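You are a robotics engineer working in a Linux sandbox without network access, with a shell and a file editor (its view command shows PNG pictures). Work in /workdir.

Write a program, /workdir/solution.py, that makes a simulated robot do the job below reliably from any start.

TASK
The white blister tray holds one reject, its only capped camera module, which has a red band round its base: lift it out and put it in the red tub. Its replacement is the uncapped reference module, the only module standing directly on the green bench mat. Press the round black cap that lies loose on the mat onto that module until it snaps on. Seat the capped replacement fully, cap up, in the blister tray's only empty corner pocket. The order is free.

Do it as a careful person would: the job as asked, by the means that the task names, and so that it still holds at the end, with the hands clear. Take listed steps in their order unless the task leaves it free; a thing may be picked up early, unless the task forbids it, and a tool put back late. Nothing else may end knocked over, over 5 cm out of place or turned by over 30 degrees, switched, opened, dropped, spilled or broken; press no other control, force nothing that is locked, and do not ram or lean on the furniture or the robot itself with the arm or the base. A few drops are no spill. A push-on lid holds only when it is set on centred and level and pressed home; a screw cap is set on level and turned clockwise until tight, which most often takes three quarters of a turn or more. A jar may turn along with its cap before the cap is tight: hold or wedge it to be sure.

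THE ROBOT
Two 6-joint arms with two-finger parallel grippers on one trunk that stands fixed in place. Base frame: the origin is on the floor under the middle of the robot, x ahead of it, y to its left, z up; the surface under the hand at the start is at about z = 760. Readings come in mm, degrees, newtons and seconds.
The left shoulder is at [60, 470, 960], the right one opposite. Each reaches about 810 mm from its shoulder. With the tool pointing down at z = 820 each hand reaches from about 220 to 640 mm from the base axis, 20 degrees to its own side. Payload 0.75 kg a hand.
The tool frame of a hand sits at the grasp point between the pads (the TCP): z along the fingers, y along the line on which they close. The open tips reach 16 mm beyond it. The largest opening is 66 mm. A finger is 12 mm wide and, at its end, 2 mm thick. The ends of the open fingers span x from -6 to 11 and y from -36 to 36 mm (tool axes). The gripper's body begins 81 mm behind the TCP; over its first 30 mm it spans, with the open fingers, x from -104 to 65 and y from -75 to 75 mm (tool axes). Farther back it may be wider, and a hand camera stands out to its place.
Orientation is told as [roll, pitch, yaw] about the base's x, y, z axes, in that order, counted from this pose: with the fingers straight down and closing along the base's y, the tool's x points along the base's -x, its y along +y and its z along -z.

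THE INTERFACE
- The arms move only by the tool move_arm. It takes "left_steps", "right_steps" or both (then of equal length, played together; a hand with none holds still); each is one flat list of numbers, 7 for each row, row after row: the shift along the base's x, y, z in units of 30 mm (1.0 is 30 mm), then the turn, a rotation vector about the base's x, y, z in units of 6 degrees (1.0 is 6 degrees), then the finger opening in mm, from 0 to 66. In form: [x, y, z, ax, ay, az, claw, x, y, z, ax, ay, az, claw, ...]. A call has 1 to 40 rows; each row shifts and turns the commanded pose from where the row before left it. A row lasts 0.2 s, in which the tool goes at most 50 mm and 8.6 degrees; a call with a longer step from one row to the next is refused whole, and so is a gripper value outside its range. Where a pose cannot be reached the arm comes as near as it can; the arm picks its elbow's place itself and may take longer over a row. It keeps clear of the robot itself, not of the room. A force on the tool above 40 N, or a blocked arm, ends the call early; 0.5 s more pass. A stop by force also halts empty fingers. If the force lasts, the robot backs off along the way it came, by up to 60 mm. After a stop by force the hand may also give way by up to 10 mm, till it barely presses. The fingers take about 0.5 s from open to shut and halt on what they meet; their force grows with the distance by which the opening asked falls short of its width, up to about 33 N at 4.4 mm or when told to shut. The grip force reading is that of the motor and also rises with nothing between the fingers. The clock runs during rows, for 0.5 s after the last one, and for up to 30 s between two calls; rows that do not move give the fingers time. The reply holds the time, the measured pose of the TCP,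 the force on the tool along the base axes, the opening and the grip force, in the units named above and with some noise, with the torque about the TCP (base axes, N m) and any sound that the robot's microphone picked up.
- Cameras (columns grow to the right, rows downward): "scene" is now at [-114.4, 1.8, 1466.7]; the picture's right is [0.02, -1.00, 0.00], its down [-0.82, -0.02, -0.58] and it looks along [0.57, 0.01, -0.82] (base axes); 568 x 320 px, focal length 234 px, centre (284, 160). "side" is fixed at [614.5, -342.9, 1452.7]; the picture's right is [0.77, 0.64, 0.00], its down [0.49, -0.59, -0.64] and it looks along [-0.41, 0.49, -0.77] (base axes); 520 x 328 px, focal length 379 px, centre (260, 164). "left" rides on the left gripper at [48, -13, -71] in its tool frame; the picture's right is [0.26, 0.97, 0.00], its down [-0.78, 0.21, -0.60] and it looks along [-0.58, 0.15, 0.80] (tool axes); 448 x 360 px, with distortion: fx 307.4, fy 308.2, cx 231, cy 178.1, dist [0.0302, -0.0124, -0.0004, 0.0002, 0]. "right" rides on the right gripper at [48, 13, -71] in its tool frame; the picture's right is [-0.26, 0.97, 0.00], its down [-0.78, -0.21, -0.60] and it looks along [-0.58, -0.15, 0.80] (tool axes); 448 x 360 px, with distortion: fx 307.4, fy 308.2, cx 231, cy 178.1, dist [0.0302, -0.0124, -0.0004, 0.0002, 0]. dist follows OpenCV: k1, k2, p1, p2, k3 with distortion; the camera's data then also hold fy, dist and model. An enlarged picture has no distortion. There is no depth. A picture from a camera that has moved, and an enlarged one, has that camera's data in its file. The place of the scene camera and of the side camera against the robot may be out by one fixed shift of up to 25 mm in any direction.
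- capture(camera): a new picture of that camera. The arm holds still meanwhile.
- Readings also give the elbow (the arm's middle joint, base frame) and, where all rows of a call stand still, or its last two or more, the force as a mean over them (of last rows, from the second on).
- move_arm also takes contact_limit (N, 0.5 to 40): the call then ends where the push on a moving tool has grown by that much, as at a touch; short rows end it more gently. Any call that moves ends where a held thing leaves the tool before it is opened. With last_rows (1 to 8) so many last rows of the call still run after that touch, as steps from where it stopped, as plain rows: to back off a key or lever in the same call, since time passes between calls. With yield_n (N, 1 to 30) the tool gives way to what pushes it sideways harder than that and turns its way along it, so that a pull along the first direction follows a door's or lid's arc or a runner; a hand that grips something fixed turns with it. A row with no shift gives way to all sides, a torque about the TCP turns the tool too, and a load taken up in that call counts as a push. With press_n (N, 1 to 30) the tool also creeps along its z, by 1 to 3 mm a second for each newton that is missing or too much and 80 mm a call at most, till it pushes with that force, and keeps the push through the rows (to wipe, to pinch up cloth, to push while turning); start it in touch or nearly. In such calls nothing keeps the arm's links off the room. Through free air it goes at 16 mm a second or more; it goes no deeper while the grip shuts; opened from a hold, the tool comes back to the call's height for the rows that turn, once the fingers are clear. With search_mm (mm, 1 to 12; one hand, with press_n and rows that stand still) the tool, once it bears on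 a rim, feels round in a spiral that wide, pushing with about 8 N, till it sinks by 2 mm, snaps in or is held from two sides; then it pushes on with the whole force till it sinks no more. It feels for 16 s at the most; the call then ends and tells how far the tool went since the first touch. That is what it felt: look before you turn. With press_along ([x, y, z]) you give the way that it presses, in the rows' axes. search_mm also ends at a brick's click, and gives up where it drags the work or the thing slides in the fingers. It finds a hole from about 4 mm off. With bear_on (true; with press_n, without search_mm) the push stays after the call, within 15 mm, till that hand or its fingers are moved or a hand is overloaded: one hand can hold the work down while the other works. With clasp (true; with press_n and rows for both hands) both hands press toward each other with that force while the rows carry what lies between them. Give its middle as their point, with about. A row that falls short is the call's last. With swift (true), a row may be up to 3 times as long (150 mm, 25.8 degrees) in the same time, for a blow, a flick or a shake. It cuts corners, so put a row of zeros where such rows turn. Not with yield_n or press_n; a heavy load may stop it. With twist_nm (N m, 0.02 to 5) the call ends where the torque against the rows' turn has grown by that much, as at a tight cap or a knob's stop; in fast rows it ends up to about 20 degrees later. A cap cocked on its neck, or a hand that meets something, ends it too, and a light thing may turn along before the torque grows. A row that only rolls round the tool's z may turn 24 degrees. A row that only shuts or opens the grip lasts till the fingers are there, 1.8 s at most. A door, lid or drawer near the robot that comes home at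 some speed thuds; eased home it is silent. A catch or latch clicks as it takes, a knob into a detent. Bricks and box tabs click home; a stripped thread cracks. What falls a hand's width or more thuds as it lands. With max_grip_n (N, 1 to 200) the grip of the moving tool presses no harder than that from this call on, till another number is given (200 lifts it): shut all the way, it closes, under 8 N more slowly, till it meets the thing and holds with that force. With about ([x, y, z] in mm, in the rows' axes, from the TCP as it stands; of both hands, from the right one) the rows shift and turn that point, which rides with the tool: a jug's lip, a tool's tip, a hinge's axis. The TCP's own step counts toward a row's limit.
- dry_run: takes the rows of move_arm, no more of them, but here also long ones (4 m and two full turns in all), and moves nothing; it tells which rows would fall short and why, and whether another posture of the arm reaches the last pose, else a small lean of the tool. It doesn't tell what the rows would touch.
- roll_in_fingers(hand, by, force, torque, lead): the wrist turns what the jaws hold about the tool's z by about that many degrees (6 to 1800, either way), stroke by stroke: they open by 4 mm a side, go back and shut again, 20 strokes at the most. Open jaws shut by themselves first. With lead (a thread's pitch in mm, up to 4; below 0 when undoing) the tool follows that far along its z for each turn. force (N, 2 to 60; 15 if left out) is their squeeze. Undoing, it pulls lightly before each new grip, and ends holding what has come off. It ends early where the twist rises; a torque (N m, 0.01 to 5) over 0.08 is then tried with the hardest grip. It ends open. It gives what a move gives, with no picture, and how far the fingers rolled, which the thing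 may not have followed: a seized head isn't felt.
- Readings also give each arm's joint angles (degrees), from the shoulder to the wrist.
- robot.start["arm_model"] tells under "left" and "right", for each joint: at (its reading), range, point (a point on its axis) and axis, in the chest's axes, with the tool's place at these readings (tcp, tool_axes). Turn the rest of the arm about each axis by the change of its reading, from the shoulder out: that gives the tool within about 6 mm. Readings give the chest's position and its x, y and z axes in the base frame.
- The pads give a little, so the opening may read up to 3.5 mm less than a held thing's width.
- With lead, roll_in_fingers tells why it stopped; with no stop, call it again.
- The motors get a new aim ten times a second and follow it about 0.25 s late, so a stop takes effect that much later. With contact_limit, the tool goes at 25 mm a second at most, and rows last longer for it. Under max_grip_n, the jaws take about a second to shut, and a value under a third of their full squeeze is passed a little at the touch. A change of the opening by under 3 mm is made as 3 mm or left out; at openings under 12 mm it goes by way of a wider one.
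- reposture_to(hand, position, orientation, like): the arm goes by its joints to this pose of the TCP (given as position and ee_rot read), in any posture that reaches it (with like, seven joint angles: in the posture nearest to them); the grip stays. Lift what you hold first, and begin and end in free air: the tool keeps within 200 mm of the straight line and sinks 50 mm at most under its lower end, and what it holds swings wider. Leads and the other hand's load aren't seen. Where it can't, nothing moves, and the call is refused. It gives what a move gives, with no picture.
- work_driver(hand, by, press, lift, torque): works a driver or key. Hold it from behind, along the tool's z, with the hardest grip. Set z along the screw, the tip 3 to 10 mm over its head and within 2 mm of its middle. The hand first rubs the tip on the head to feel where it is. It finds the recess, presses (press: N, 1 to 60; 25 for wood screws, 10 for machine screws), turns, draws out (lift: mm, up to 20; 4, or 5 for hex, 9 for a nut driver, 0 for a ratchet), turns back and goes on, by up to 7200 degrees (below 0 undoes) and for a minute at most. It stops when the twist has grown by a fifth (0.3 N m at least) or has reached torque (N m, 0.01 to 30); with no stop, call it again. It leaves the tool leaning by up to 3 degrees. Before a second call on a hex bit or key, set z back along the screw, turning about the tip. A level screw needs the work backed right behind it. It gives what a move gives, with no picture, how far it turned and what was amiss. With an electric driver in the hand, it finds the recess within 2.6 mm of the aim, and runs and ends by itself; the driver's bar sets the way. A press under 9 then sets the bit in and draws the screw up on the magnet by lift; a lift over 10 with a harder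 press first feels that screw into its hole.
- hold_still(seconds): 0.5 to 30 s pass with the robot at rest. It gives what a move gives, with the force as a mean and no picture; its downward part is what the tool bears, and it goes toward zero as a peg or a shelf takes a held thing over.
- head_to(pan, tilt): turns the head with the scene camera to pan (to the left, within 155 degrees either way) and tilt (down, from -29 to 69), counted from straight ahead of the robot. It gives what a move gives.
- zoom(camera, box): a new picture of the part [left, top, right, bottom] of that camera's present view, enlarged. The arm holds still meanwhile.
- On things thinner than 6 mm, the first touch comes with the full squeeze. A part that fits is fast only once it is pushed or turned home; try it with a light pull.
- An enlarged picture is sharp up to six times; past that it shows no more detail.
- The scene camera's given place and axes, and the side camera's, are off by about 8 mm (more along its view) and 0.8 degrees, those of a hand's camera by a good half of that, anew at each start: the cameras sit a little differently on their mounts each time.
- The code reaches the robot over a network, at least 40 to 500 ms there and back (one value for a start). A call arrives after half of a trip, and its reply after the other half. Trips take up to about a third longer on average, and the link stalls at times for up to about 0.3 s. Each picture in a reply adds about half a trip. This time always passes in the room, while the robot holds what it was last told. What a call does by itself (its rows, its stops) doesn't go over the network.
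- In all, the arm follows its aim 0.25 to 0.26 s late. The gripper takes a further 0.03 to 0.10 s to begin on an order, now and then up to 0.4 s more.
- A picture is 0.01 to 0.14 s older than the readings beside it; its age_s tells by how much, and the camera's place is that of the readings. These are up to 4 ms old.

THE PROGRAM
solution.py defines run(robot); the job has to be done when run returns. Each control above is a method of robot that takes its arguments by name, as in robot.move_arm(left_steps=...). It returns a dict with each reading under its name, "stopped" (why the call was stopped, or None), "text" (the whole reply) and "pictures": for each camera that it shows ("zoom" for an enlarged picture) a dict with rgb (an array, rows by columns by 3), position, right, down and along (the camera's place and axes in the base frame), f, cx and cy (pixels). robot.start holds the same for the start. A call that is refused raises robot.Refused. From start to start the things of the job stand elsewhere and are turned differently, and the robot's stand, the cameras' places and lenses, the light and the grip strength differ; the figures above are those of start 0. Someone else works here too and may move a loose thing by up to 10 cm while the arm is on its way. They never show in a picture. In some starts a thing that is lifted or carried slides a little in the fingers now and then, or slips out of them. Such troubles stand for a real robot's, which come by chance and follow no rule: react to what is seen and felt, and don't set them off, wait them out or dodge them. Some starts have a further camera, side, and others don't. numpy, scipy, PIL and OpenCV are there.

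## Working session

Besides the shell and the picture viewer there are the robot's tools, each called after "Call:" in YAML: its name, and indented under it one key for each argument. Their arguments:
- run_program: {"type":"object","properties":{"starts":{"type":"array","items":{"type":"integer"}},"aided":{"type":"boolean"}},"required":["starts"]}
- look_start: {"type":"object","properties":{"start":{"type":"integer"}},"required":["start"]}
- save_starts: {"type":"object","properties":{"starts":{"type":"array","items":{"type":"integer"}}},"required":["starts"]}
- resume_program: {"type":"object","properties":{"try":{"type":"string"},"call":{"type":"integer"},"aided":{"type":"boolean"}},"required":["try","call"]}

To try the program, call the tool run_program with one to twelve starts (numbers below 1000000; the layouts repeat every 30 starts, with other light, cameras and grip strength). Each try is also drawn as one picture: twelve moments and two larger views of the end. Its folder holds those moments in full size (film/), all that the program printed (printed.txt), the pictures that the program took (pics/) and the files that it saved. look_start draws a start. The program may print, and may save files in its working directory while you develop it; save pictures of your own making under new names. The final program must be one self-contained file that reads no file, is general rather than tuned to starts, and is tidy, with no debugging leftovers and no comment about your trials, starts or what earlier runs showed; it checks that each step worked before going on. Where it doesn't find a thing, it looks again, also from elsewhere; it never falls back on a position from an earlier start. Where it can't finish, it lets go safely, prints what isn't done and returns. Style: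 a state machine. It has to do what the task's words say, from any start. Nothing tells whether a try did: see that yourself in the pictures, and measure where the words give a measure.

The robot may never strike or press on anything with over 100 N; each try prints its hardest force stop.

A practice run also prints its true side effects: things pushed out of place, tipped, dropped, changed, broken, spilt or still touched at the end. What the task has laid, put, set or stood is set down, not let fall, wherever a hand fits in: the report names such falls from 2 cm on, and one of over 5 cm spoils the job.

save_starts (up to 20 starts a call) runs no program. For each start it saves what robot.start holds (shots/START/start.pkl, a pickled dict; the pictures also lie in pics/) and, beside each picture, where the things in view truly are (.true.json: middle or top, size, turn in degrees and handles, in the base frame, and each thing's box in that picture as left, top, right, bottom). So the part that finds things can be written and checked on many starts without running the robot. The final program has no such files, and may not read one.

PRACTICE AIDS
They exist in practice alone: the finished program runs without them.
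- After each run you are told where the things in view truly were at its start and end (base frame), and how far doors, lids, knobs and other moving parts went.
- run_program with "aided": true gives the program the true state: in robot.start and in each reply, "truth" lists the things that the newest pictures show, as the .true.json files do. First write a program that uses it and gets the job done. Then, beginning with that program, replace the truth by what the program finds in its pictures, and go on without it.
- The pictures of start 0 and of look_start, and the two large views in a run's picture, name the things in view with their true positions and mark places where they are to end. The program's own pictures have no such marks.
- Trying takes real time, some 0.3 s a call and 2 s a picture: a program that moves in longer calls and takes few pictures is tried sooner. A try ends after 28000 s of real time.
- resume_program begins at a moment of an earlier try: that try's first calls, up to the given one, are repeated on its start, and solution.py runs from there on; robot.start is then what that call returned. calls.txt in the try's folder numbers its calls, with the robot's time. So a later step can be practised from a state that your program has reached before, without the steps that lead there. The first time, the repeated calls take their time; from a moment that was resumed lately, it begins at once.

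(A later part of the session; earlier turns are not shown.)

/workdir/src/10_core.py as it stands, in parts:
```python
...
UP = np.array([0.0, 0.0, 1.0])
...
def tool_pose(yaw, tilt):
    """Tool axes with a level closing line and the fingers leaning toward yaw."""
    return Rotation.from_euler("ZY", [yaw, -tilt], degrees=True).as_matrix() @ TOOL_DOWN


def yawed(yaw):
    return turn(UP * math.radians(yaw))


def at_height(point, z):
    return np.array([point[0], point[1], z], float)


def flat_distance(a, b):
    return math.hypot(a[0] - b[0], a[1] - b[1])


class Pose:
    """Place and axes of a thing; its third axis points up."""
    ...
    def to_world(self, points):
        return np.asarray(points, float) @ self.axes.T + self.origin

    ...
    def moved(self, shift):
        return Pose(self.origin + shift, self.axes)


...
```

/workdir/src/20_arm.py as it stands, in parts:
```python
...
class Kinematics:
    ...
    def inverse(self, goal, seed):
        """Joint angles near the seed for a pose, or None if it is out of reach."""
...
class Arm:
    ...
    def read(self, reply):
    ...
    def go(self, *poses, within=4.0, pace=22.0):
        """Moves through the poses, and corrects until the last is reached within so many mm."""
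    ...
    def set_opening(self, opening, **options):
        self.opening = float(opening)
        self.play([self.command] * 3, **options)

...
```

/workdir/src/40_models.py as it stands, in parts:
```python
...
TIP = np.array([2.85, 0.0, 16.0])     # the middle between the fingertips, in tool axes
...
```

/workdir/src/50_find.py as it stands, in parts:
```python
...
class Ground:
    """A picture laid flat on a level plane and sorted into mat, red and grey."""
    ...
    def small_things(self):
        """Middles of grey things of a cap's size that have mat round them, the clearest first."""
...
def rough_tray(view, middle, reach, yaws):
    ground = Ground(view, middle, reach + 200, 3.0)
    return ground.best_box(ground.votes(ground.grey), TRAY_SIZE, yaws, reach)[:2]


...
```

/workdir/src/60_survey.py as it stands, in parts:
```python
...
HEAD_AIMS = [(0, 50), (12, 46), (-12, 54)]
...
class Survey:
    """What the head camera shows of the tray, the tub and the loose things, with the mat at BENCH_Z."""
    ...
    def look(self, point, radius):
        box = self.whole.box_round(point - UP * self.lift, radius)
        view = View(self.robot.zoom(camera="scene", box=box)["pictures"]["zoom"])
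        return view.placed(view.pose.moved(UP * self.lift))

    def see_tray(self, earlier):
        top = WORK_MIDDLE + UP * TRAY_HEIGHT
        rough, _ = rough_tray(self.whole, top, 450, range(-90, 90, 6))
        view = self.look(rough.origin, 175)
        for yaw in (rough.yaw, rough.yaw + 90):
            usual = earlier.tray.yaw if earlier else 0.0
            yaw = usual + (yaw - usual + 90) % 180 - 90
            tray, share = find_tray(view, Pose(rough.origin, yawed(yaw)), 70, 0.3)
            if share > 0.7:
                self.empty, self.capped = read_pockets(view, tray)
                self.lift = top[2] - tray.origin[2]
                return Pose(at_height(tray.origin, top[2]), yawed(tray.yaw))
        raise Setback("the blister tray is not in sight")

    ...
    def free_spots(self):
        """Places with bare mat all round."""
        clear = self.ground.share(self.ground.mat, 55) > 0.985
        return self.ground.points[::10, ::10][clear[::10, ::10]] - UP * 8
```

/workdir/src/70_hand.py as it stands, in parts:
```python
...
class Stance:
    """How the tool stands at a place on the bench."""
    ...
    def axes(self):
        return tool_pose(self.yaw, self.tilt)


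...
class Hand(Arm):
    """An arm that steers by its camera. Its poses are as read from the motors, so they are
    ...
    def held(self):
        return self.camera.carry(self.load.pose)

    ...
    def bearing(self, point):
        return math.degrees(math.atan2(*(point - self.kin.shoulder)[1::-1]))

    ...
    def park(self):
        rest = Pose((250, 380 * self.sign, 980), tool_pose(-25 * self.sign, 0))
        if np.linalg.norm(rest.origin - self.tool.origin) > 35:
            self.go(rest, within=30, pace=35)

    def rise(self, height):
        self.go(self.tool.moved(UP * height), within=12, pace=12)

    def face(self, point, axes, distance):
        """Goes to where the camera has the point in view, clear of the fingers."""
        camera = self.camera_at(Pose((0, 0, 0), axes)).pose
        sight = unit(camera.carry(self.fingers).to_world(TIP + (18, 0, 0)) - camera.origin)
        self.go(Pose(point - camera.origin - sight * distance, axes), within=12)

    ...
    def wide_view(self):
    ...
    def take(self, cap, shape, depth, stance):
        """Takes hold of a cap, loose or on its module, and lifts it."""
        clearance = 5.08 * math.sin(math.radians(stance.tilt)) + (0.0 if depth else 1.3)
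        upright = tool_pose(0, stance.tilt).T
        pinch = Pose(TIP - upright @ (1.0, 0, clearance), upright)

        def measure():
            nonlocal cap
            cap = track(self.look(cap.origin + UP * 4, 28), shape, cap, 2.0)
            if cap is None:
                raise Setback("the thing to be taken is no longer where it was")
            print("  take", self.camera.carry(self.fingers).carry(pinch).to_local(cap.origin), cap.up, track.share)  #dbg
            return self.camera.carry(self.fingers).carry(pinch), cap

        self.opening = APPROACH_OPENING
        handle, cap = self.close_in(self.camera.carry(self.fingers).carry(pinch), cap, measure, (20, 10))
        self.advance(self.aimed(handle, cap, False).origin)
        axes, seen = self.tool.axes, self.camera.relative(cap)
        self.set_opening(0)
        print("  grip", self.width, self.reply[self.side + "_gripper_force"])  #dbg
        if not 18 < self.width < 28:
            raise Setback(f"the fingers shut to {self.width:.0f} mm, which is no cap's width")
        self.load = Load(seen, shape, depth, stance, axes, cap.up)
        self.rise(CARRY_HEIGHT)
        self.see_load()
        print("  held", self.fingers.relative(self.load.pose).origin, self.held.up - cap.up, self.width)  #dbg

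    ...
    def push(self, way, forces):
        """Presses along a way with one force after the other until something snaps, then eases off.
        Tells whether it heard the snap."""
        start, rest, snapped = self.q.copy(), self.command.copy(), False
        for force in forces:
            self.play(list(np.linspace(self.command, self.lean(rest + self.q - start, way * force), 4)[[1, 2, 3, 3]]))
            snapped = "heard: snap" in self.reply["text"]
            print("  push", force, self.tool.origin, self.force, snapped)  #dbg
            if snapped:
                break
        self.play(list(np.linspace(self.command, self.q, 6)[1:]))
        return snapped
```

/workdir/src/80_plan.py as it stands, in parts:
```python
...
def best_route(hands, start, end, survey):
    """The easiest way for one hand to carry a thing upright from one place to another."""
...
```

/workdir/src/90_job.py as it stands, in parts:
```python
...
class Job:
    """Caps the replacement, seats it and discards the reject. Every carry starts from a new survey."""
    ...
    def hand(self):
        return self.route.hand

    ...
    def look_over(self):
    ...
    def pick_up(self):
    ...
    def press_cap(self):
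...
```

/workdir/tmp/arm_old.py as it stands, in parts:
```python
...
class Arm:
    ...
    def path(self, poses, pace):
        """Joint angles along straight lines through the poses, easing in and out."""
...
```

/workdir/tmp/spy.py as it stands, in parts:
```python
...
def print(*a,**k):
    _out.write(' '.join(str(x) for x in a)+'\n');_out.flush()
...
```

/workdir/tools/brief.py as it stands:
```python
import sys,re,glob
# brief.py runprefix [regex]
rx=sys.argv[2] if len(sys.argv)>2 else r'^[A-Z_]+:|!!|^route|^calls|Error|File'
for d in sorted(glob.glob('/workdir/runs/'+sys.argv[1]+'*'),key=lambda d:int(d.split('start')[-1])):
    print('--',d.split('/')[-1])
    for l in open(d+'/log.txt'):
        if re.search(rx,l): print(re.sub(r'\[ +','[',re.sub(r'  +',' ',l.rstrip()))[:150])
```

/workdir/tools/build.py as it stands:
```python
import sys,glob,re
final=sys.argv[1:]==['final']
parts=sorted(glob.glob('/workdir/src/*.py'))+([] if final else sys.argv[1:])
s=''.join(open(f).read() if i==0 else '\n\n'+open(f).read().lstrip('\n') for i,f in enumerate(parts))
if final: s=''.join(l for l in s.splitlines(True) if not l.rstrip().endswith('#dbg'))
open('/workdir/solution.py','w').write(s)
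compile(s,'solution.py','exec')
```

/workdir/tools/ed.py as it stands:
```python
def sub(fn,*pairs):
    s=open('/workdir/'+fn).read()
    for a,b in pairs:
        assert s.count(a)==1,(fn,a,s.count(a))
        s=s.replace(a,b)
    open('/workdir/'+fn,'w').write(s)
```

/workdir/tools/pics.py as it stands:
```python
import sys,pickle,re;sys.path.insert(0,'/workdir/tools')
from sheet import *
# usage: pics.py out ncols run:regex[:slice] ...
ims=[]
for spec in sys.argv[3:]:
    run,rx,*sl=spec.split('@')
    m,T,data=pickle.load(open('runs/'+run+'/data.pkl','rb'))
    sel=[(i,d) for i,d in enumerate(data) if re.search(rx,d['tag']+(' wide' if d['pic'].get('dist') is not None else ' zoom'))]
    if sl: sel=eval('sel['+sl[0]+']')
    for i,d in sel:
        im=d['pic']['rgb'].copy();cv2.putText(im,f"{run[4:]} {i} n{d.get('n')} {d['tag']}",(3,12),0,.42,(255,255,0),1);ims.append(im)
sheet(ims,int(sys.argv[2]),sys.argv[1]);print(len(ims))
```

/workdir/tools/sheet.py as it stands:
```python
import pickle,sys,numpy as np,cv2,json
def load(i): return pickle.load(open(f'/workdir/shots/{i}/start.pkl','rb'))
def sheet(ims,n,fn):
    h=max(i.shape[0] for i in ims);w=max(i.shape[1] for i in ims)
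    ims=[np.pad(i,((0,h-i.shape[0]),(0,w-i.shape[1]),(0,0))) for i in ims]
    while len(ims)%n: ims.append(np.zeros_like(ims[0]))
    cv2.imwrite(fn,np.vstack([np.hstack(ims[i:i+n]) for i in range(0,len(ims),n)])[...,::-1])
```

View /workdir/tmp/a.png

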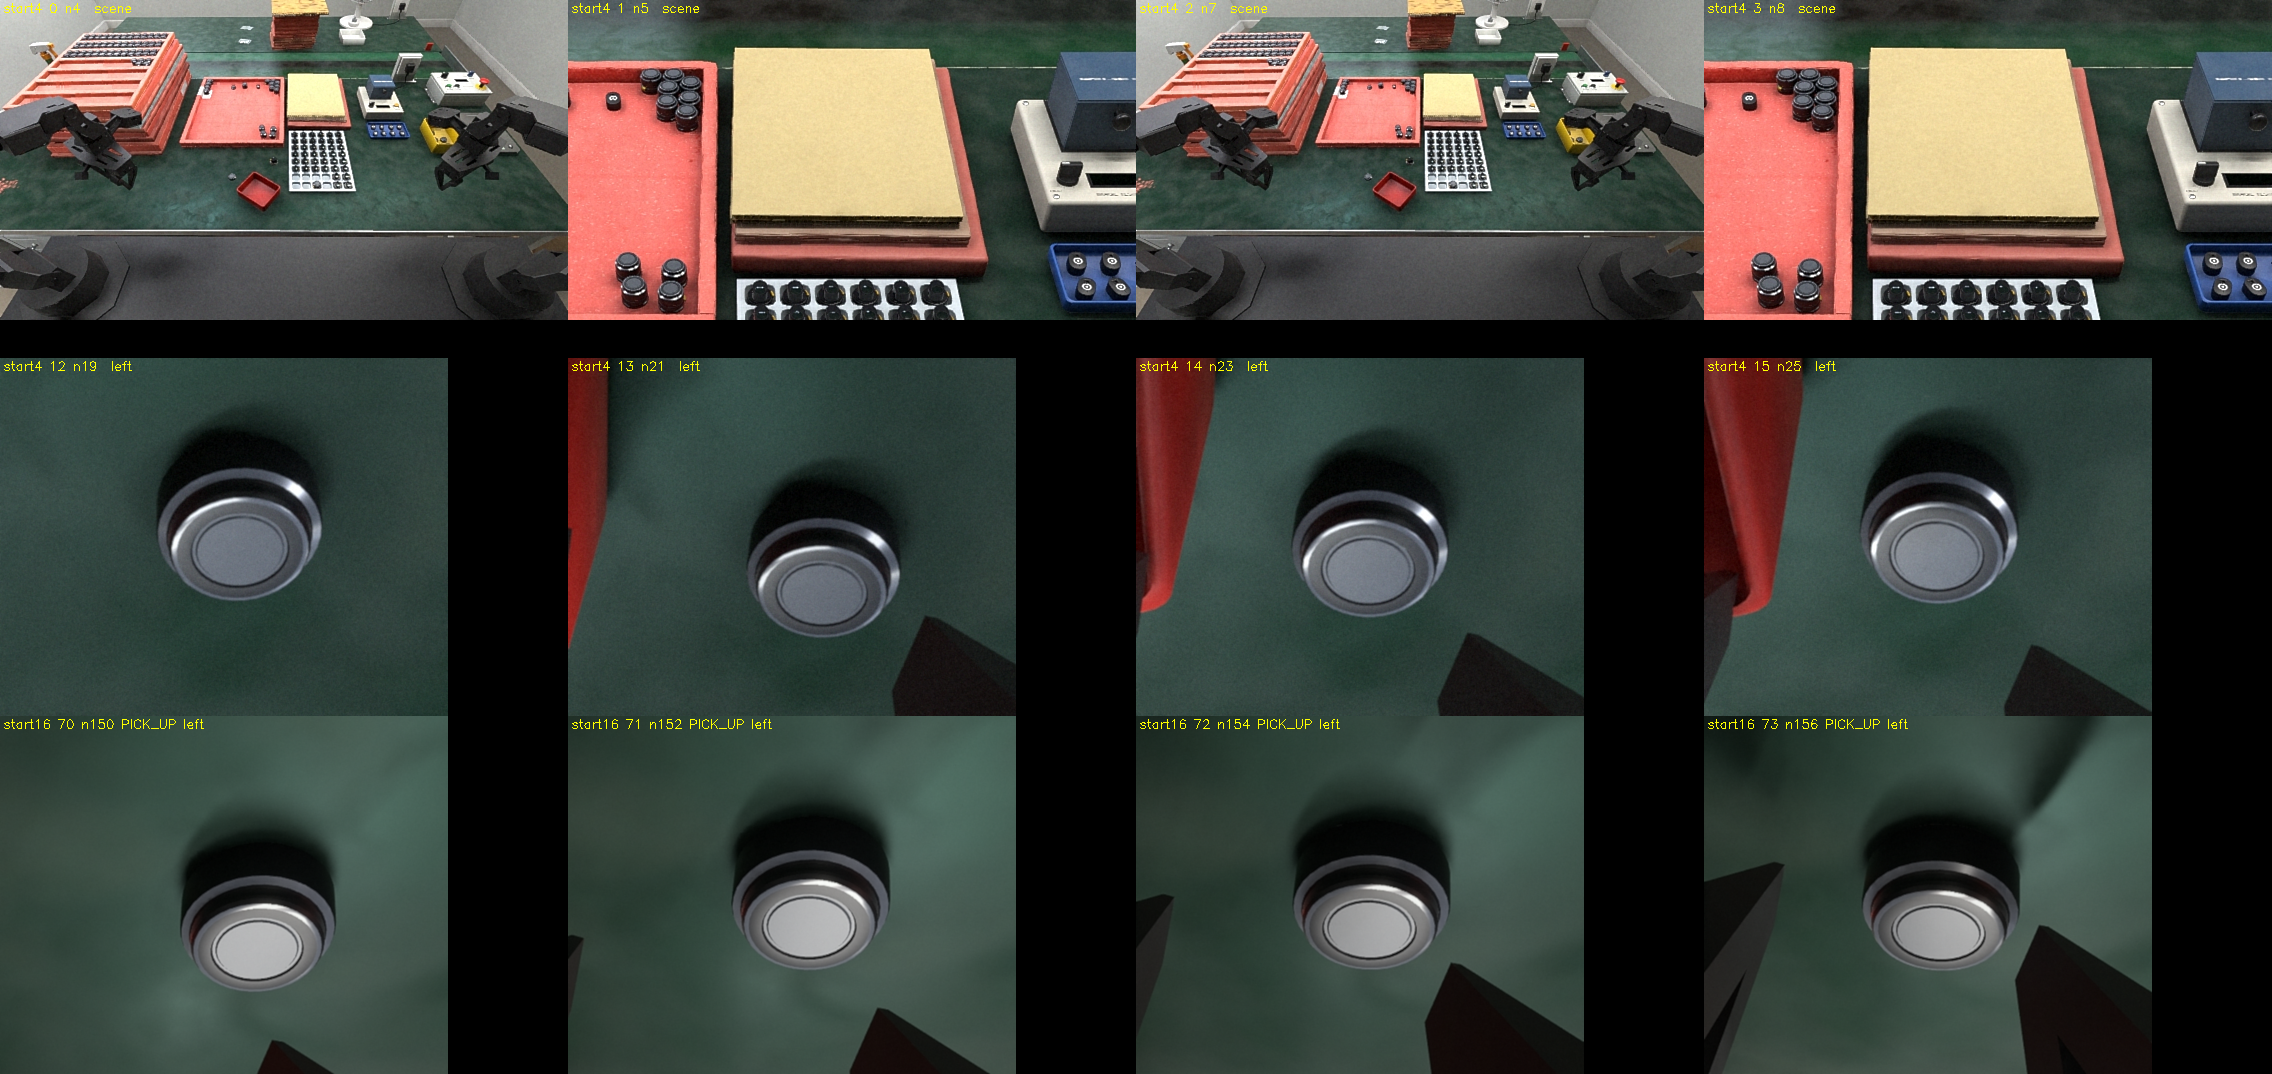

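```bash
cd /workdir && cat tools/dev.py | head -40; ls shots | head -40 | tr '\n' ' '; cat > tmp/m1.py <<'EOF'
exec(open('tools/dev.py').read())
import pickle
st=pickle.load(open('shots/0/start.pkl','rb'))
print(st['arm_model']['left']['range'],st['arm_model']['right']['range'])
class R: start=st
h=Hand(R,'left')
for tilt in (-50,-40,-30,-20,0,20,40,50):
    row=[]
    for reach in (330,380,430,480,530,580,630,680):
        p=at_height(h.kin.shoulder+yawed(-45)[:,0]*reach,775)
        s=Stance(p,-45,tilt)
        seed=np.array([45.0,35,100,0,30,0])
        q=h.kin.inverse(Pose(p-s.axes@TIP,s.axes),seed)
        row.append('      -     ' if q is None else f"{q[1]:4.0f}{q[2]:4.0f}{q[4]:4.0f}")
    print(tilt,*row,sep=' |')
EOF
python3 tmp/m1.py; grep tub runs/020_start{6,12,13,11}/log.txt | tail -22 | awk '{print $(NF-1),$NF}' | tr '\n' ';'; python3 - <<'EOF'
import pickle
m,T,d=pickle.load(open('/workdir/runs/019_start9/data.pkl','rb'))
print([t for t in d[-1]['truth'] if t['name'].startswith('red-')])
EOF
```

```text
import sys,pickle,json,glob,os
for f in sorted(glob.glob('/workdir/src/*.py')): exec(compile(open(f).read(),f,'exec'))
np.set_printoptions(precision=2,suppress=True,linewidth=200)
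sys.path.insert(0,'/workdir/tools')
from sheet import sheet
def draw(view,pose,edges,sc=2,im=None,col=(255,255,0),gain=1):
    if im is None: im=cv2.resize(np.clip(255*(view.rgb/255.)**(1/gain),0,255).astype(np.uint8),None,fx=sc,fy=sc,interpolation=cv2.INTER_CUBIC)
    if edges is None: return im
    for u,v in view.project(pose.to_world(edges.points)):
        if abs(u)<3000 and abs(v)<3000: cv2.circle(im,(int(round(((u+.5)*sc-.5)*8)),int(round(((v+.5)*sc-.5)*8))),6,col,-1,cv2.LINE_AA,3)
    return im
def label(im,t): cv2.putText(im,t,(3,14),0,.5,(0,255,255),1);return im
def filepic(fn):
    p=json.load(open(fn[:-4]+'.json'));p['rgb']=cv2.imread(fn)[...,::-1].copy();return p
def rectify(view,pose,x0,x1,y0,y1,res,z=0):
    X,Y=np.meshgrid(np.arange(x0,x1,res),np.arange(y0,y1,res),indexing='ij')
    return sample(view.rgb,view.project(pose.to_world(np.stack([X,Y,np.full_like(X,z)],-1))))
0 1 10 11 12 13 14 15 16 17 18 19 2 3 4 5 6 7 8 9 [[-175.0, 175.0], [-104.0, 70.0], [0.0, 0.0], [2.0, 178.0], [-175.0, 175.0], [-105.0, 126.0], [-175.0, 175.0]] [[-175.0, 175.0], [-104.0, 70.0], [0.0, 0.0], [2.0, 178.0], [-175.0, 175.0], [-105.0, 126.0], [-175.0, 175.0]]
-50 |  50  80 100 |  59  61 110 |  75  28 127 |      -      |      -      |      -      |      -      |      -     
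-40 |  43  89  88 |  51  72  97 |  62  50 108 |      -      |      -      |      -      |      -      |      -     
-30 |  36  98  76 |  43  83  84 |  52  65  93 |  66  37 107 |      -      |      -      |      -      |      -     
-20 |  29 107  64 |  36  93  71 |  44  78  78 |  54  58  88 |      -      |      -      |      -      |      -     
0 |  18 124  38 |  24 113  43 |  31 100  49 |  39  85  56 |  48  68  65 |  60  42  77 |      -      |      -     
20 |  11 140   8 |  17 130  13 |  23 118  19 |  29 106  25 |  36  93  31 |  44  77  39 |  54  56  49 |      -     
40 |  14 154 -28 |  18 144 -22 |  22 133 -15 |  27 122  -9 |  33 110  -3 |  39  97   4 |  46  82  12 |  55  64  22
50 |  22 158 -50 |  23 148 -41 |  26 138 -34 |  29 128 -27 |  34 116 -20 |  39 104 -13 |  45  90  -5 |  53  74   4
the tub;0.95 1.0;0.95 1.0;0.95 1.0;0.94 1.0;0.25 0.28;0.28 0.4;0.3 0.33;the tub;0.94 1.0;0.94 1.0;0.94 1.0;0.94 1.0;0.32 0.41;0.29 0.46;0.33 0.35;the tub;0.89 1.0;0.89 1.0;0.89 1.0;0.41 0.46;0.89 1.0;[{'name': 'red-banded reject module', 'centre': [382.0, -201.0, 776.0], 'size': [25.0, 25.0, 20.0], 'yaw': -102.0, 'tilt': 27, 'foot_top_z': [760.0, 792.0]}]
```

```bash
cd /workdir && cat > tmp/expM.py <<'EOF'
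def tip_over(job,hand,rng,name,lean=-42):
    robot=job.robot
    spots=[s for s in job.survey.free_spots() if s[0]>330 and 370<hand.reach(s)<470] or sorted(job.survey.free_spots(),key=lambda s:abs(hand.reach(s)-420))[:3]
    spot=spots[rng.integers(len(spots))]
    yaw=hand.bearing(spot)+rng.choice([-100,-60,0,60,100])
    axes=tool_pose(yaw,lean)
    mid=tool_pose(hand.bearing(spot),0)
    hand.go(Pose(spot+UP*90,mid),within=12)
    hand.go(Pose(spot+UP*70,tool_pose(yaw,0)),Pose(spot+UP*60,axes),within=12)
    c=hand.held.to_world(UP*(5.6-hand.load.depth/2))
    hand.go(hand.tool.moved(spot+hand.shift+UP*22-c),within=3,pace=8)
    print('G release',name,yaw,hand.held.up)
    hand.load=None;hand.set_opening(45);hand.rise(80)
    hand.go(Pose(spot+UP*110,tool_pose(yaw,0)),Pose(spot+UP*110,mid),within=20)
    show(job,hand,name)
def show(job,hand,name):
    robot=job.robot
    hand.park();robot.tag='ODD'+name[:3]
    job.survey=Survey(robot,HEAD_AIMS[0],job.survey)
    p=robot.T[name];print('G rests',name,p,robot.T[name+' tilt'],[(t.kind.name,t.foot[:2].round()) for t in job.survey.things])
    hand.opening=66
    for off in(-70,0,70):
        try:
            hand.face(p,tool_pose(hand.bearing(p)+off,15 if hand.reach(p)<560 else 25),190)
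            v=hand.wide_view();s=Ground(v,p,80).small_things()
            hand.look(min(s,key=lambda s:flat_distance(s,p)) if s else p,30)
        except Setback as e: print('G',e)
    hand.go(Pose(hand.tool.origin,tool_pose(hand.bearing(p),15)),within=20)
    hand.park();robot.tag=''
def experiment(job):
    robot=job.robot
    rng=np.random.default_rng(int(abs(robot.start['left_position'][2])*100))
    job.look_over()
    left,right=job.hands
    job.route.start.tilt=min(40,job.route.start.tilt+12)
    job.pick_up()
    if rng.random()<0.5:
        tip_over(job,job.hand,rng,'round cap')
    else:
        job.press_cap();job.look_over()
        job.route,_=best_route([left],job.thing.foot,job.thing.foot,job.survey),0
        job.route.start.tilt=36
        job.pick_up();tip_over(job,left,rng,'reference module')
    job.seated=True;job.look_over();job.route=best_route([right],job.thing.foot,job.thing.foot,job.survey);job.route.start.tilt=32
    job.pick_up();tip_over(job,right,rng,'red-banded reject module')
Job.run=experiment
EOF
python3 - <<'EOF'
import sys;sys.path.insert(0,'/workdir/tools')
import os;os.chdir('/workdir')
from ed import sub
sub('src/60_survey.py',("rough_tray(self.whole, top, 450,","rough_tray(self.whole, top, 340,"))
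sub('src/70_hand.py',("(0.0 if depth else 1.3)","(0.0 if depth else 0.5)"),("self.set_opening(0)\n","self.set_opening(0, max_grip_n=10.0)\n        self.set_opening(0)\n"),
("        start, rest, snapped =","        self.set_opening(0, max_grip_n=200.0)\n        start, rest, snapped ="))
EOF
python3 tools/build.py tmp/expM.py tmp/spy.py
```

```text
(no output)
```

Call:
run_program:
  starts: [1,3,5,7,10,14,17,18]
  aided: true

```text
start 1: the program ran to its end; ended at 171 s after 126 calls; force stops 0; side effects: none; picture: runs/022_start1/film.png
truly, at the start (base frame, mm): red-banded reject module middle [382.0, -103.0, 771.0], turned -90.0 degrees; reject tub middle [298.0, 120.0, 777.0], turned 64.0 degrees; reference module middle [443.0, 91.0, 770.0], turned -164.0 degrees; fourth end pocket top [382.0, -36.0, 761.0], turned 90.0 degrees; round cap middle [382.0, -103.0, 778.0], turned -90.0 degrees; round cap middle [420.0, 180.0, 766.0], turned -90.0 degrees; camera module middle [382.0, -170.0, 771.0], turned 90.0 degrees; camera module middle [416.0, -171.0, 771.0], turned 88.0 degrees; camera module middle [381.0, -205.0, 771.0], turned 89.0 degrees; camera module middle [450.0, -104.0, 771.0], turned 88.0 degrees; camera module middle [449.0, -137.0, 771.0], turned 98.0 degrees; camera module middle [450.0, -70.0, 771.0], turned 90.0 degrees; camera module middle [416.0, -204.0, 771.0], turned 85.0 degrees; camera module middle [450.0, -171.0, 771.0], turned 93.0 degrees; camera module middle [449.0, -36.0, 771.0], turned 91.0 degrees; camera module middle [483.0, -104.0, 771.0], turned 95.0 degrees
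truly, at the end (base frame, mm): red-banded reject module middle [382.0, -104.0, 771.0], turned -77.0 degrees; reject tub middle [298.0, 120.0, 777.0], turned 64.0 degrees; reference module middle [404.0, 250.0, 772.0], turned 10.0 degrees; fourth end pocket top [382.0, -36.0, 761.0], turned 90.0 degrees; round cap middle [382.0, -104.0, 778.0], turned -77.0 degrees; camera module middle [382.0, -170.0, 771.0], turned 90.0 degrees; camera module middle [450.0, -104.0, 771.0], turned 88.0 degrees; camera module middle [416.0, -171.0, 771.0], turned 88.0 degrees; camera module middle [449.0, -137.0, 771.0], turned 98.0 degrees; camera module middle [450.0, -70.0, 771.0], turned 90.0 degrees; camera module middle [450.0, -171.0, 771.0], turned 93.0 degrees; camera module middle [449.0, -36.0, 771.0], turned 91.0 degrees; camera module middle [381.0, -204.0, 771.0], turned 89.0 degrees; camera module middle [483.0, -104.0, 771.0], turned 95.0 degrees; camera module middle [416.0, -204.0, 771.0], turned 85.0 degrees; camera module middle [483.0, -137.0, 771.0], turned 98.0 degrees

start 3: the program ran to its end; ended at 35 s after 27 calls; force stops 0; side effects: none; picture: runs/022_start3/film.png
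truly, at the start (base frame, mm): red-banded reject module middle [432.0, -153.0, 771.0], turned -90.0 degrees; reject tub middle [366.0, 79.0, 777.0], turned 25.0 degrees; reference module middle [515.0, 64.0, 770.0], turned 44.0 degrees; fourth end pocket top [432.0, -86.0, 761.0], turned 90.0 degrees; round cap middle [432.0, -153.0, 778.0], turned -90.0 degrees; camera module middle [432.0, -220.0, 771.0], turned 90.0 degrees; camera module middle [431.0, -254.0, 771.0], turned 89.0 degrees; camera module middle [466.0, -221.0, 771.0], turned 88.0 degrees; round cap middle [470.0, 130.0, 766.0], turned -90.0 degrees; camera module middle [466.0, -254.0, 771.0], turned 85.0 degrees; camera module middle [500.0, -154.0, 771.0], turned 88.0 degrees; camera module middle [500.0, -120.0, 771.0], turned 90.0 degrees; camera module middle [499.0, -187.0, 771.0], turned 98.0 degrees; camera module middle [499.0, -86.0, 771.0], turned 91.0 degrees; camera module middle [500.0, -221.0, 771.0], turned 93.0 degrees; camera module middle [500.0, -255.0, 771.0], turned 97.0 degrees
truly, at the end (base frame, mm): red-banded reject module middle [432.0, -153.0, 771.0], turned -90.0 degrees; reject tub middle [366.0, 79.0, 777.0], turned 25.0 degrees; reference module middle [515.0, 64.0, 770.0], turned 44.0 degrees; fourth end pocket top [432.0, -86.0, 761.0], turned 90.0 degrees; round cap middle [469.0, 145.0, 766.0], turned -81.0 degrees; round cap middle [664.0, 34.0, 785.0], turned -150.0 degrees; camera module middle [664.0, 34.0, 778.0], turned -150.0 degrees; round cap middle [657.0, -1.0, 785.0], turned 80.0 degrees; camera module middle [657.0, -1.0, 778.0], turned 80.0 degrees; round cap middle [698.0, 42.0, 785.0], turned -145.0 degrees; camera module middle [698.0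, 42.0, 778.0], turned -145.0 degrees; camera module middle [499.0, -86.0, 771.0], turned 91.0 degrees; camera module middle [533.0, -86.0, 771.0], turned 89.0 degrees; camera module middle [431.0, -254.0, 771.0], turned 89.0 degrees; round cap middle [689.0, -3.0, 785.0], turned -140.0 degrees; camera module middle [567.0, -86.0, 771.0], turned 85.0 degrees

start 5: the program ran to its end; ended at 236 s after 140 calls; force stops 0; side effects: none; picture: runs/022_start5/film.png
truly, at the start (base frame, mm): red-banded reject module middle [432.0, -153.0, 771.0], turned -90.0 degrees; reject tub middle [335.0, 30.0, 777.0], turned -59.0 degrees; reference module middle [463.0, -7.0, 770.0], turned -32.0 degrees; fourth end pocket top [432.0, -86.0, 761.0], turned 90.0 degrees; round cap middle [432.0, -153.0, 778.0], turned -90.0 degrees; camera module middle [432.0, -220.0, 771.0], turned 90.0 degrees; camera module middle [431.0, -255.0, 771.0], turned 89.0 degrees; camera module middle [466.0, -221.0, 771.0], turned 88.0 degrees; camera module middle [466.0, -254.0, 771.0], turned 85.0 degrees; camera module middle [499.0, -187.0, 771.0], turned 98.0 degrees; camera module middle [500.0, -154.0, 771.0], turned 88.0 degrees; round cap middle [470.0, 130.0, 766.0], turned -90.0 degrees; camera module middle [500.0, -221.0, 771.0], turned 93.0 degrees; camera module middle [500.0, -120.0, 771.0], turned 90.0 degrees; camera module middle [500.0, -255.0, 771.0], turned 97.0 degrees; camera module middle [499.0, -86.0, 771.0], turned 91.0 degrees
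truly, at the end (base frame, mm): red-banded reject module middle [344.0, -144.0, 773.0], turned -136.0 degrees; reject tub middle [335.0, 30.0, 777.0], turned -59.0 degrees; reference module middle [354.0, 238.0, 772.0], turned 152.0 degrees; fourth end pocket top [432.0, -86.0, 761.0], turned 90.0 degrees; round cap middle [358.0, 244.0, 772.0], turned -28.0 degrees; camera module middle [431.0, -254.0, 771.0], turned 89.0 degrees; camera module middle [432.0, -220.0, 771.0], turned 90.0 degrees; round cap middle [348.0, -149.0, 772.0], turned -136.0 degrees; camera module middle [466.0, -254.0, 771.0], turned 85.0 degrees; camera module middle [466.0, -221.0, 771.0], turned 88.0 degrees; camera module middle [500.0, -255.0, 771.0], turned 97.0 degrees; camera module middle [500.0, -221.0, 771.0], turned 93.0 degrees; camera module middle [533.0, -254.0, 771.0], turned 86.0 degrees; camera module middle [499.0, -187.0, 771.0], turned 98.0 degrees; camera module middle [534.0, -221.0, 771.0], turned 90.0 degrees; camera module middle [500.0, -154.0, 771.0], turned 88.0 degrees

start 7: the program ran to its end; ended at 37 s after 30 calls; force stops 0; side effects: none; picture: runs/022_start7/film.png
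truly, at the start (base frame, mm): red-banded reject module middle [432.0, -153.0, 771.0], turned -90.0 degrees; reject tub middle [345.0, 36.0, 777.0], turned 151.0 degrees; reference module middle [463.0, -21.0, 770.0], turned -51.0 degrees; fourth end pocket top [432.0, -86.0, 761.0], turned 90.0 degrees; round cap middle [470.0, 130.0, 766.0], turned -90.0 degrees; round cap middle [432.0, -153.0, 778.0], turned -90.0 degrees; camera module middle [432.0, -220.0, 771.0], turned 90.0 degrees; camera module middle [431.0, -255.0, 771.0], turned 89.0 degrees; camera module middle [466.0, -221.0, 771.0], turned 88.0 degrees; camera module middle [466.0, -254.0, 771.0], turned 85.0 degrees; camera module middle [500.0, -221.0, 771.0], turned 93.0 degrees; camera module middle [499.0, -187.0, 771.0], turned 98.0 degrees; camera module middle [500.0, -255.0, 771.0], turned 97.0 degrees; camera module middle [500.0, -154.0, 771.0], turned 88.0 degrees; camera module middle [500.0, -120.0, 771.0], turned 90.0 degrees; camera module middle [533.0, -187.0, 771.0], turned 98.0 degrees
truly, at the end (base frame, mm): red-banded reject module middle [432.0, -153.0, 771.0], turned -90.0 degrees; reject tub middle [345.0, 36.0, 777.0], turned 151.0 degrees; reference module middle [463.0, -21.0, 770.0], turned -51.0 degrees; fourth end pocket top [432.0, -86.0, 761.0], turned 90.0 degrees; round cap middle [381.0, 272.0, 766.0], turned 55.0 degrees; camera module middle [431.0, -255.0, 771.0], turned 89.0 degrees; camera module middle [432.0, -220.0, 771.0], turned 90.0 degrees; camera module middle [466.0, -254.0, 771.0], turned 85.0 degrees; camera module middle [466.0, -221.0, 771.0], turned 88.0 degrees; round cap middle [664.0, 34.0, 785.0], turned -150.0 degrees; camera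 module middle [664.0, 34.0, 778.0], turned -150.0 degrees; camera module middle [500.0, -255.0, 771.0], turned 97.0 degrees; round cap middle [432.0, -153.0, 778.0], turned -90.0 degrees; round cap middle [698.0, 42.0, 785.0], turned -145.0 degrees; camera module middle [500.0, -221.0, 771.0], turned 93.0 degrees; camera module middle [698.0, 42.0, 778.0], turned -145.0 degrees

start 10: the program ran to its end; ended at 188 s after 137 calls; force stops 0; side effects: none; picture: runs/022_start10/film.png
truly, at the start (base frame, mm): red-banded reject module middle [382.0, -103.0, 771.0], turned -90.0 degrees; reject tub middle [335.0, 94.0, 777.0], turned -175.0 degrees; reference module middle [469.0, 133.0, 770.0], turned -152.0 degrees; fourth end pocket top [382.0, -36.0, 761.0], turned 90.0 degrees; camera module middle [382.0, -170.0, 771.0], turned 90.0 degrees; round cap middle [382.0, -103.0, 778.0], turned -90.0 degrees; camera module middle [381.0, -205.0, 771.0], turned 89.0 degrees; camera module middle [416.0, -171.0, 771.0], turned 88.0 degrees; camera module middle [416.0, -204.0, 771.0], turned 85.0 degrees; camera module middle [450.0, -171.0, 771.0], turned 93.0 degrees; camera module middle [450.0, -205.0, 771.0], turned 97.0 degrees; camera module middle [449.0, -137.0, 771.0], turned 98.0 degrees; camera module middle [450.0, -104.0, 771.0], turned 88.0 degrees; camera module middle [484.0, -171.0, 771.0], turned 90.0 degrees; camera module middle [483.0, -204.0, 771.0], turned 86.0 degrees; camera module middle [483.0, -137.0, 771.0], turned 98.0 degrees
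truly, at the end (base frame, mm): red-banded reject module middle [450.0, -308.0, 773.0], turned -130.0 degrees; reject tub middle [335.0, 94.0, 777.0], turned -175.0 degrees; reference module middle [491.0, 336.0, 772.0], turned -172.0 degrees; fourth end pocket top [382.0, -36.0, 761.0], turned 90.0 degrees; round cap middle [455.0, -312.0, 773.0], turned -130.0 degrees; camera module middle [381.0, -204.0, 771.0], turned 89.0 degrees; camera module middle [416.0, -204.0, 771.0], turned 85.0 degrees; camera module middle [382.0, -170.0, 771.0], turned 90.0 degrees; round cap middle [492.0, 329.0, 772.0], turned -172.0 degrees; camera module middle [450.0, -205.0, 771.0], turned 97.0 degrees; camera module middle [416.0, -171.0, 771.0], turned 88.0 degrees; camera module middle [450.0, -171.0, 771.0], turned 93.0 degrees; camera module middle [483.0, -204.0, 771.0], turned 86.0 degrees; camera module middle [484.0, -171.0, 771.0], turned 90.0 degrees; camera module middle [449.0, -137.0, 771.0], turned 98.0 degrees; camera module middle [517.0, -204.0, 771.0], turned 91.0 degrees

start 14: the program ran to its end; ended at 88 s after 73 calls; force stops 1, the hardest at 40 N; side effects: reference module/cap is still touched; picture: runs/022_start14/film.png
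truly, at the start (base frame, mm): red-banded reject module middle [432.0, -203.0, 771.0], turned -90.0 degrees; reject tub middle [340.0, 25.0, 777.0], turned 97.0 degrees; reference module middle [399.0, 130.0, 770.0], turned 165.0 degrees; fourth end pocket top [432.0, -136.0, 761.0], turned 90.0 degrees; round cap middle [470.0, 80.0, 766.0], turned -90.0 degrees; round cap middle [432.0, -203.0, 778.0], turned -90.0 degrees; camera module middle [499.0, -136.0, 771.0], turned 91.0 degrees; camera module middle [500.0, -170.0, 771.0], turned 90.0 degrees; camera module middle [432.0, -270.0, 771.0], turned 90.0 degrees; camera module middle [500.0, -204.0, 771.0], turned 88.0 degrees; camera module middle [466.0, -271.0, 771.0], turned 88.0 degrees; camera module middle [499.0, -237.0, 771.0], turned 98.0 degrees; camera module middle [533.0, -136.0, 771.0], turned 89.0 degrees; camera module middle [431.0, -304.0, 771.0], turned 89.0 degrees; camera module middle [534.0, -169.0, 771.0], turned 90.0 degrees; camera module middle [533.0, -204.0, 771.0], turned 95.0 degrees
truly, at the end (base frame, mm): red-banded reject module middle [432.0, -203.0, 771.0], turned -90.0 degrees; reject tub middle [340.0, 25.0, 777.0], turned 97.0 degrees; reference module middle [495.0, 329.0, 835.0], turned -88.0 degrees; fourth end pocket top [432.0, -136.0, 761.0], turned 90.0 degrees; round cap middle [499.0, 333.0, 838.0], turned -15.0 degrees; camera module middle [431.0, -304.0, 771.0], turned 89.0 degrees; camera module middle [432.0, -270.0, 771.0], turned 90.0 degrees; camera module middle [466.0, -304.0, 771.0], turned 85.0 degrees; camera module middle [466.0, -271.0, 771.0], turned 88.0 degrees; round cap middle [432.0, -203.0, 778.0], turned -90.0 degrees; camera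 module middle [500.0, -305.0, 771.0], turned 97.0 degrees; camera module middle [500.0, -271.0, 771.0], turned 93.0 degrees; camera module middle [499.0, -237.0, 771.0], turned 98.0 degrees; camera module middle [533.0, -304.0, 771.0], turned 86.0 degrees; camera module middle [534.0, -271.0, 771.0], turned 90.0 degrees; camera module middle [500.0, -204.0, 771.0], turned 88.0 degrees

start 17: the program ran to its end; ended at 86 s after 76 calls; force stops 0; side effects: reference module/cap is still touched; picture: runs/022_start17/film.png
truly, at the start (base frame, mm): red-banded reject module middle [382.0, -203.0, 771.0], turned -90.0 degrees; reject tub middle [289.0, -5.0, 777.0], turned -111.0 degrees; reference module middle [432.0, -56.0, 770.0], turned 175.0 degrees; fourth end pocket top [382.0, -136.0, 761.0], turned 90.0 degrees; round cap middle [420.0, 80.0, 766.0], turned -90.0 degrees; round cap middle [382.0, -203.0, 778.0], turned -90.0 degrees; camera module middle [382.0, -270.0, 771.0], turned 90.0 degrees; camera module middle [416.0, -271.0, 771.0], turned 88.0 degrees; camera module middle [381.0, -304.0, 771.0], turned 89.0 degrees; camera module middle [450.0, -204.0, 771.0], turned 88.0 degrees; camera module middle [450.0, -170.0, 771.0], turned 90.0 degrees; camera module middle [449.0, -237.0, 771.0], turned 98.0 degrees; camera module middle [449.0, -136.0, 771.0], turned 91.0 degrees; camera module middle [416.0, -304.0, 771.0], turned 85.0 degrees; camera module middle [450.0, -271.0, 771.0], turned 93.0 degrees; camera module middle [483.0, -204.0, 771.0], turned 95.0 degrees
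truly, at the end (base frame, mm): red-banded reject module middle [382.0, -203.0, 771.0], turned -90.0 degrees; reject tub middle [289.0, -5.0, 777.0], turned -111.0 degrees; reference module middle [478.0, 312.0, 809.0], turned -119.0 degrees; fourth end pocket top [382.0, -136.0, 761.0], turned 90.0 degrees; round cap middle [484.0, 310.0, 810.0], turned -99.0 degrees; camera module middle [381.0, -304.0, 771.0], turned 89.0 degrees; camera module middle [382.0, -270.0, 771.0], turned 90.0 degrees; camera module middle [416.0, -304.0, 771.0], turned 85.0 degrees; camera module middle [416.0, -271.0, 771.0], turned 88.0 degrees; round cap middle [382.0, -203.0, 778.0], turned -90.0 degrees; camera module middle [450.0, -305.0, 771.0], turned 97.0 degrees; camera module middle [450.0, -271.0, 771.0], turned 93.0 degrees; camera module middle [483.0, -304.0, 771.0], turned 86.0 degrees; camera module middle [449.0, -237.0, 771.0], turned 98.0 degrees; camera module middle [484.0, -271.0, 771.0], turned 90.0 degrees; round cap middle [614.0, -16.0, 785.0], turned -150.0 degrees

start 18: the program ran to its end; ended at 167 s after 104 calls; force stops 0; side effects: none; picture: runs/022_start18/film.png
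truly, at the start (base frame, mm): red-banded reject module middle [482.0, -153.0, 771.0], turned -90.0 degrees; reject tub middle [381.0, -7.0, 777.0], turned -80.0 degrees; reference module middle [500.0, 189.0, 770.0], turned 164.0 degrees; fourth end pocket top [482.0, -86.0, 761.0], turned 90.0 degrees; round cap middle [520.0, 130.0, 766.0], turned -90.0 degrees; round cap middle [482.0, -153.0, 778.0], turned -90.0 degrees; camera module middle [482.0, -220.0, 771.0], turned 90.0 degrees; camera module middle [481.0, -254.0, 771.0], turned 89.0 degrees; camera module middle [516.0, -221.0, 771.0], turned 88.0 degrees; camera module middle [550.0, -120.0, 771.0], turned 90.0 degrees; camera module middle [550.0, -154.0, 771.0], turned 88.0 degrees; camera module middle [549.0, -86.0, 771.0], turned 91.0 degrees; camera module middle [516.0, -254.0, 771.0], turned 85.0 degrees; camera module middle [549.0, -187.0, 771.0], turned 98.0 degrees; camera module middle [550.0, -221.0, 771.0], turned 93.0 degrees; camera module middle [584.0, -119.0, 771.0], turned 90.0 degrees
truly, at the end (base frame, mm): red-banded reject module middle [406.0, -224.0, 773.0], turned -52.0 degrees; reject tub middle [381.0, -7.0, 777.0], turned -80.0 degrees; reference module middle [566.0, 253.0, 770.0], turned 175.0 degrees; fourth end pocket top [482.0, -86.0, 761.0], turned 90.0 degrees; round cap middle [411.0, -220.0, 773.0], turned -52.0 degrees; round cap middle [447.0, 259.0, 772.0], turned -20.0 degrees; camera module middle [481.0, -254.0, 771.0], turned 89.0 degrees; camera module middle [482.0, -220.0, 771.0], turned 90.0 degrees; camera module middle [516.0, -254.0, 771.0], turned 85.0 degrees; camera module middle [516.0, -220.0, 771.0], turned 88.0 degrees; camera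 module middle [550.0, -255.0, 771.0], turned 97.0 degrees; camera module middle [550.0, -221.0, 771.0], turned 93.0 degrees; camera module middle [549.0, -187.0, 771.0], turned 98.0 degrees; camera module middle [583.0, -254.0, 771.0], turned 86.0 degrees; camera module middle [584.0, -221.0, 771.0], turned 90.0 degrees; camera module middle [550.0, -153.0, 771.0], turned 88.0 degrees
```

```bash
cd /workdir && python3 tools/brief.py 022 '^G|Error|!!|Setback'; python3 tools/pics.py tmp/a.png 6 $(for d in runs/022*; do echo "${d#runs/}@ODD.*(left|right).zoom"; done)
```

```text
-- 022_start1
 !! 59 heard: snap
G release reference module 63.95610236299848 [0.42 0.88 0.23]
G rests reference module [404.00 250.00 772.00] 180 [('MODULE', array([408.00, 247.00]))]
 !! stopped 126 stopped in row 8 (right hand): the held thing left the tool; the commanded pose is now the measured one
 raise Setback(f"the {self.side} arm was stopped: {self.reply['stopped']}")
<run_path>.Setback: the right arm was stopped: stopped in row 8 (right hand): the held thing left the tool; the commanded pose is now the measured one
-- 022_start3
 !! stopped 27 stopped in row 5 (left hand): the held thing left the tool; the commanded pose is now the measured one
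 raise Setback(f"the {self.side} arm was stopped: {self.reply['stopped']}")
<run_path>.Setback: the left arm was stopped: stopped in row 5 (left hand): the held thing left the tool; the commanded pose is now the measured one
-- 022_start5
 !! 45 heard: snap
G release reference module 59.897235918296275 [0.49 0.84 0.23]
G rests reference module [354.00 238.00 772.00] 90 [('UNCLEAR', array([356.00, 246.00]))]
G release red-banded reject module -49.98912068300641 [0.61 -0.73 0.30]
G rests red-banded reject module [344.00 -144.00 773.00] 95 [('UNCLEAR', array([356.00, 246.00]))]
-- 022_start7
 !! stopped 30 stopped in row 7 (left hand): the held thing left the tool; the commanded pose is now the measured one
 raise Setback(f"the {self.side} arm was stopped: {self.reply['stopped']}")
<run_path>.Setback: the left arm was stopped: stopped in row 7 (left hand): the held thing left the tool; the commanded pose is now the measured one
-- 022_start10
 !! 45 heard: snap
G release reference module -79.04508349357536 [0.19 -0.96 0.23]
G rests reference module [491.00 336.00 772.00] 90 [('UNCLEAR', array([506.00, 330.00]))]
G release red-banded reject module -38.47222824832561 [0.75 -0.59 0.28]
G rests red-banded reject module [450.00 -308.00 773.00] 90 [('UNCLEAR', array([506.00, 329.00]))]
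-- 022_start14
 !! 46 heard: snap
 !! stopped 73 stopped in row 25 (left hand): the force on the tool passed its limit at 40 N (the readings are from after the stop); the commanded pos
 raise Setback(f"the {self.side} arm was stopped: {self.reply['stopped']}")
<run_path>.Setback: the left arm was stopped: stopped in row 25 (left hand): the force on the tool passed its limit at 40 N (the readings are from aft
-- 022_start17
 !! 47 heard: snap
 raise Setback(f"the {self.side} arm cannot reach {np.round(pose.origin)}")
<run_path>.Setback: the left arm cannot reach [503.00 298.00 807.00]
-- 022_start18
G release round cap 69.02950146605372 [0.34 0.90 0.29]
G rests round cap [447.00 259.00 772.00] 90 [('MODULE', array([556.00, 256.00])), ('UNCLEAR', array([442.00, 266.00])), ('UNCLEAR', array([304.00, 52.
G release red-banded reject module 37.15504533461848 [0.76 0.59 0.28]
G rests red-banded reject module [406.00 -224.00 773.00] 90 [('MODULE', array([556.00, 256.00])), ('UNCLEAR', array([442.00, 266.00])), ('UNCLEAR', ar
21
```

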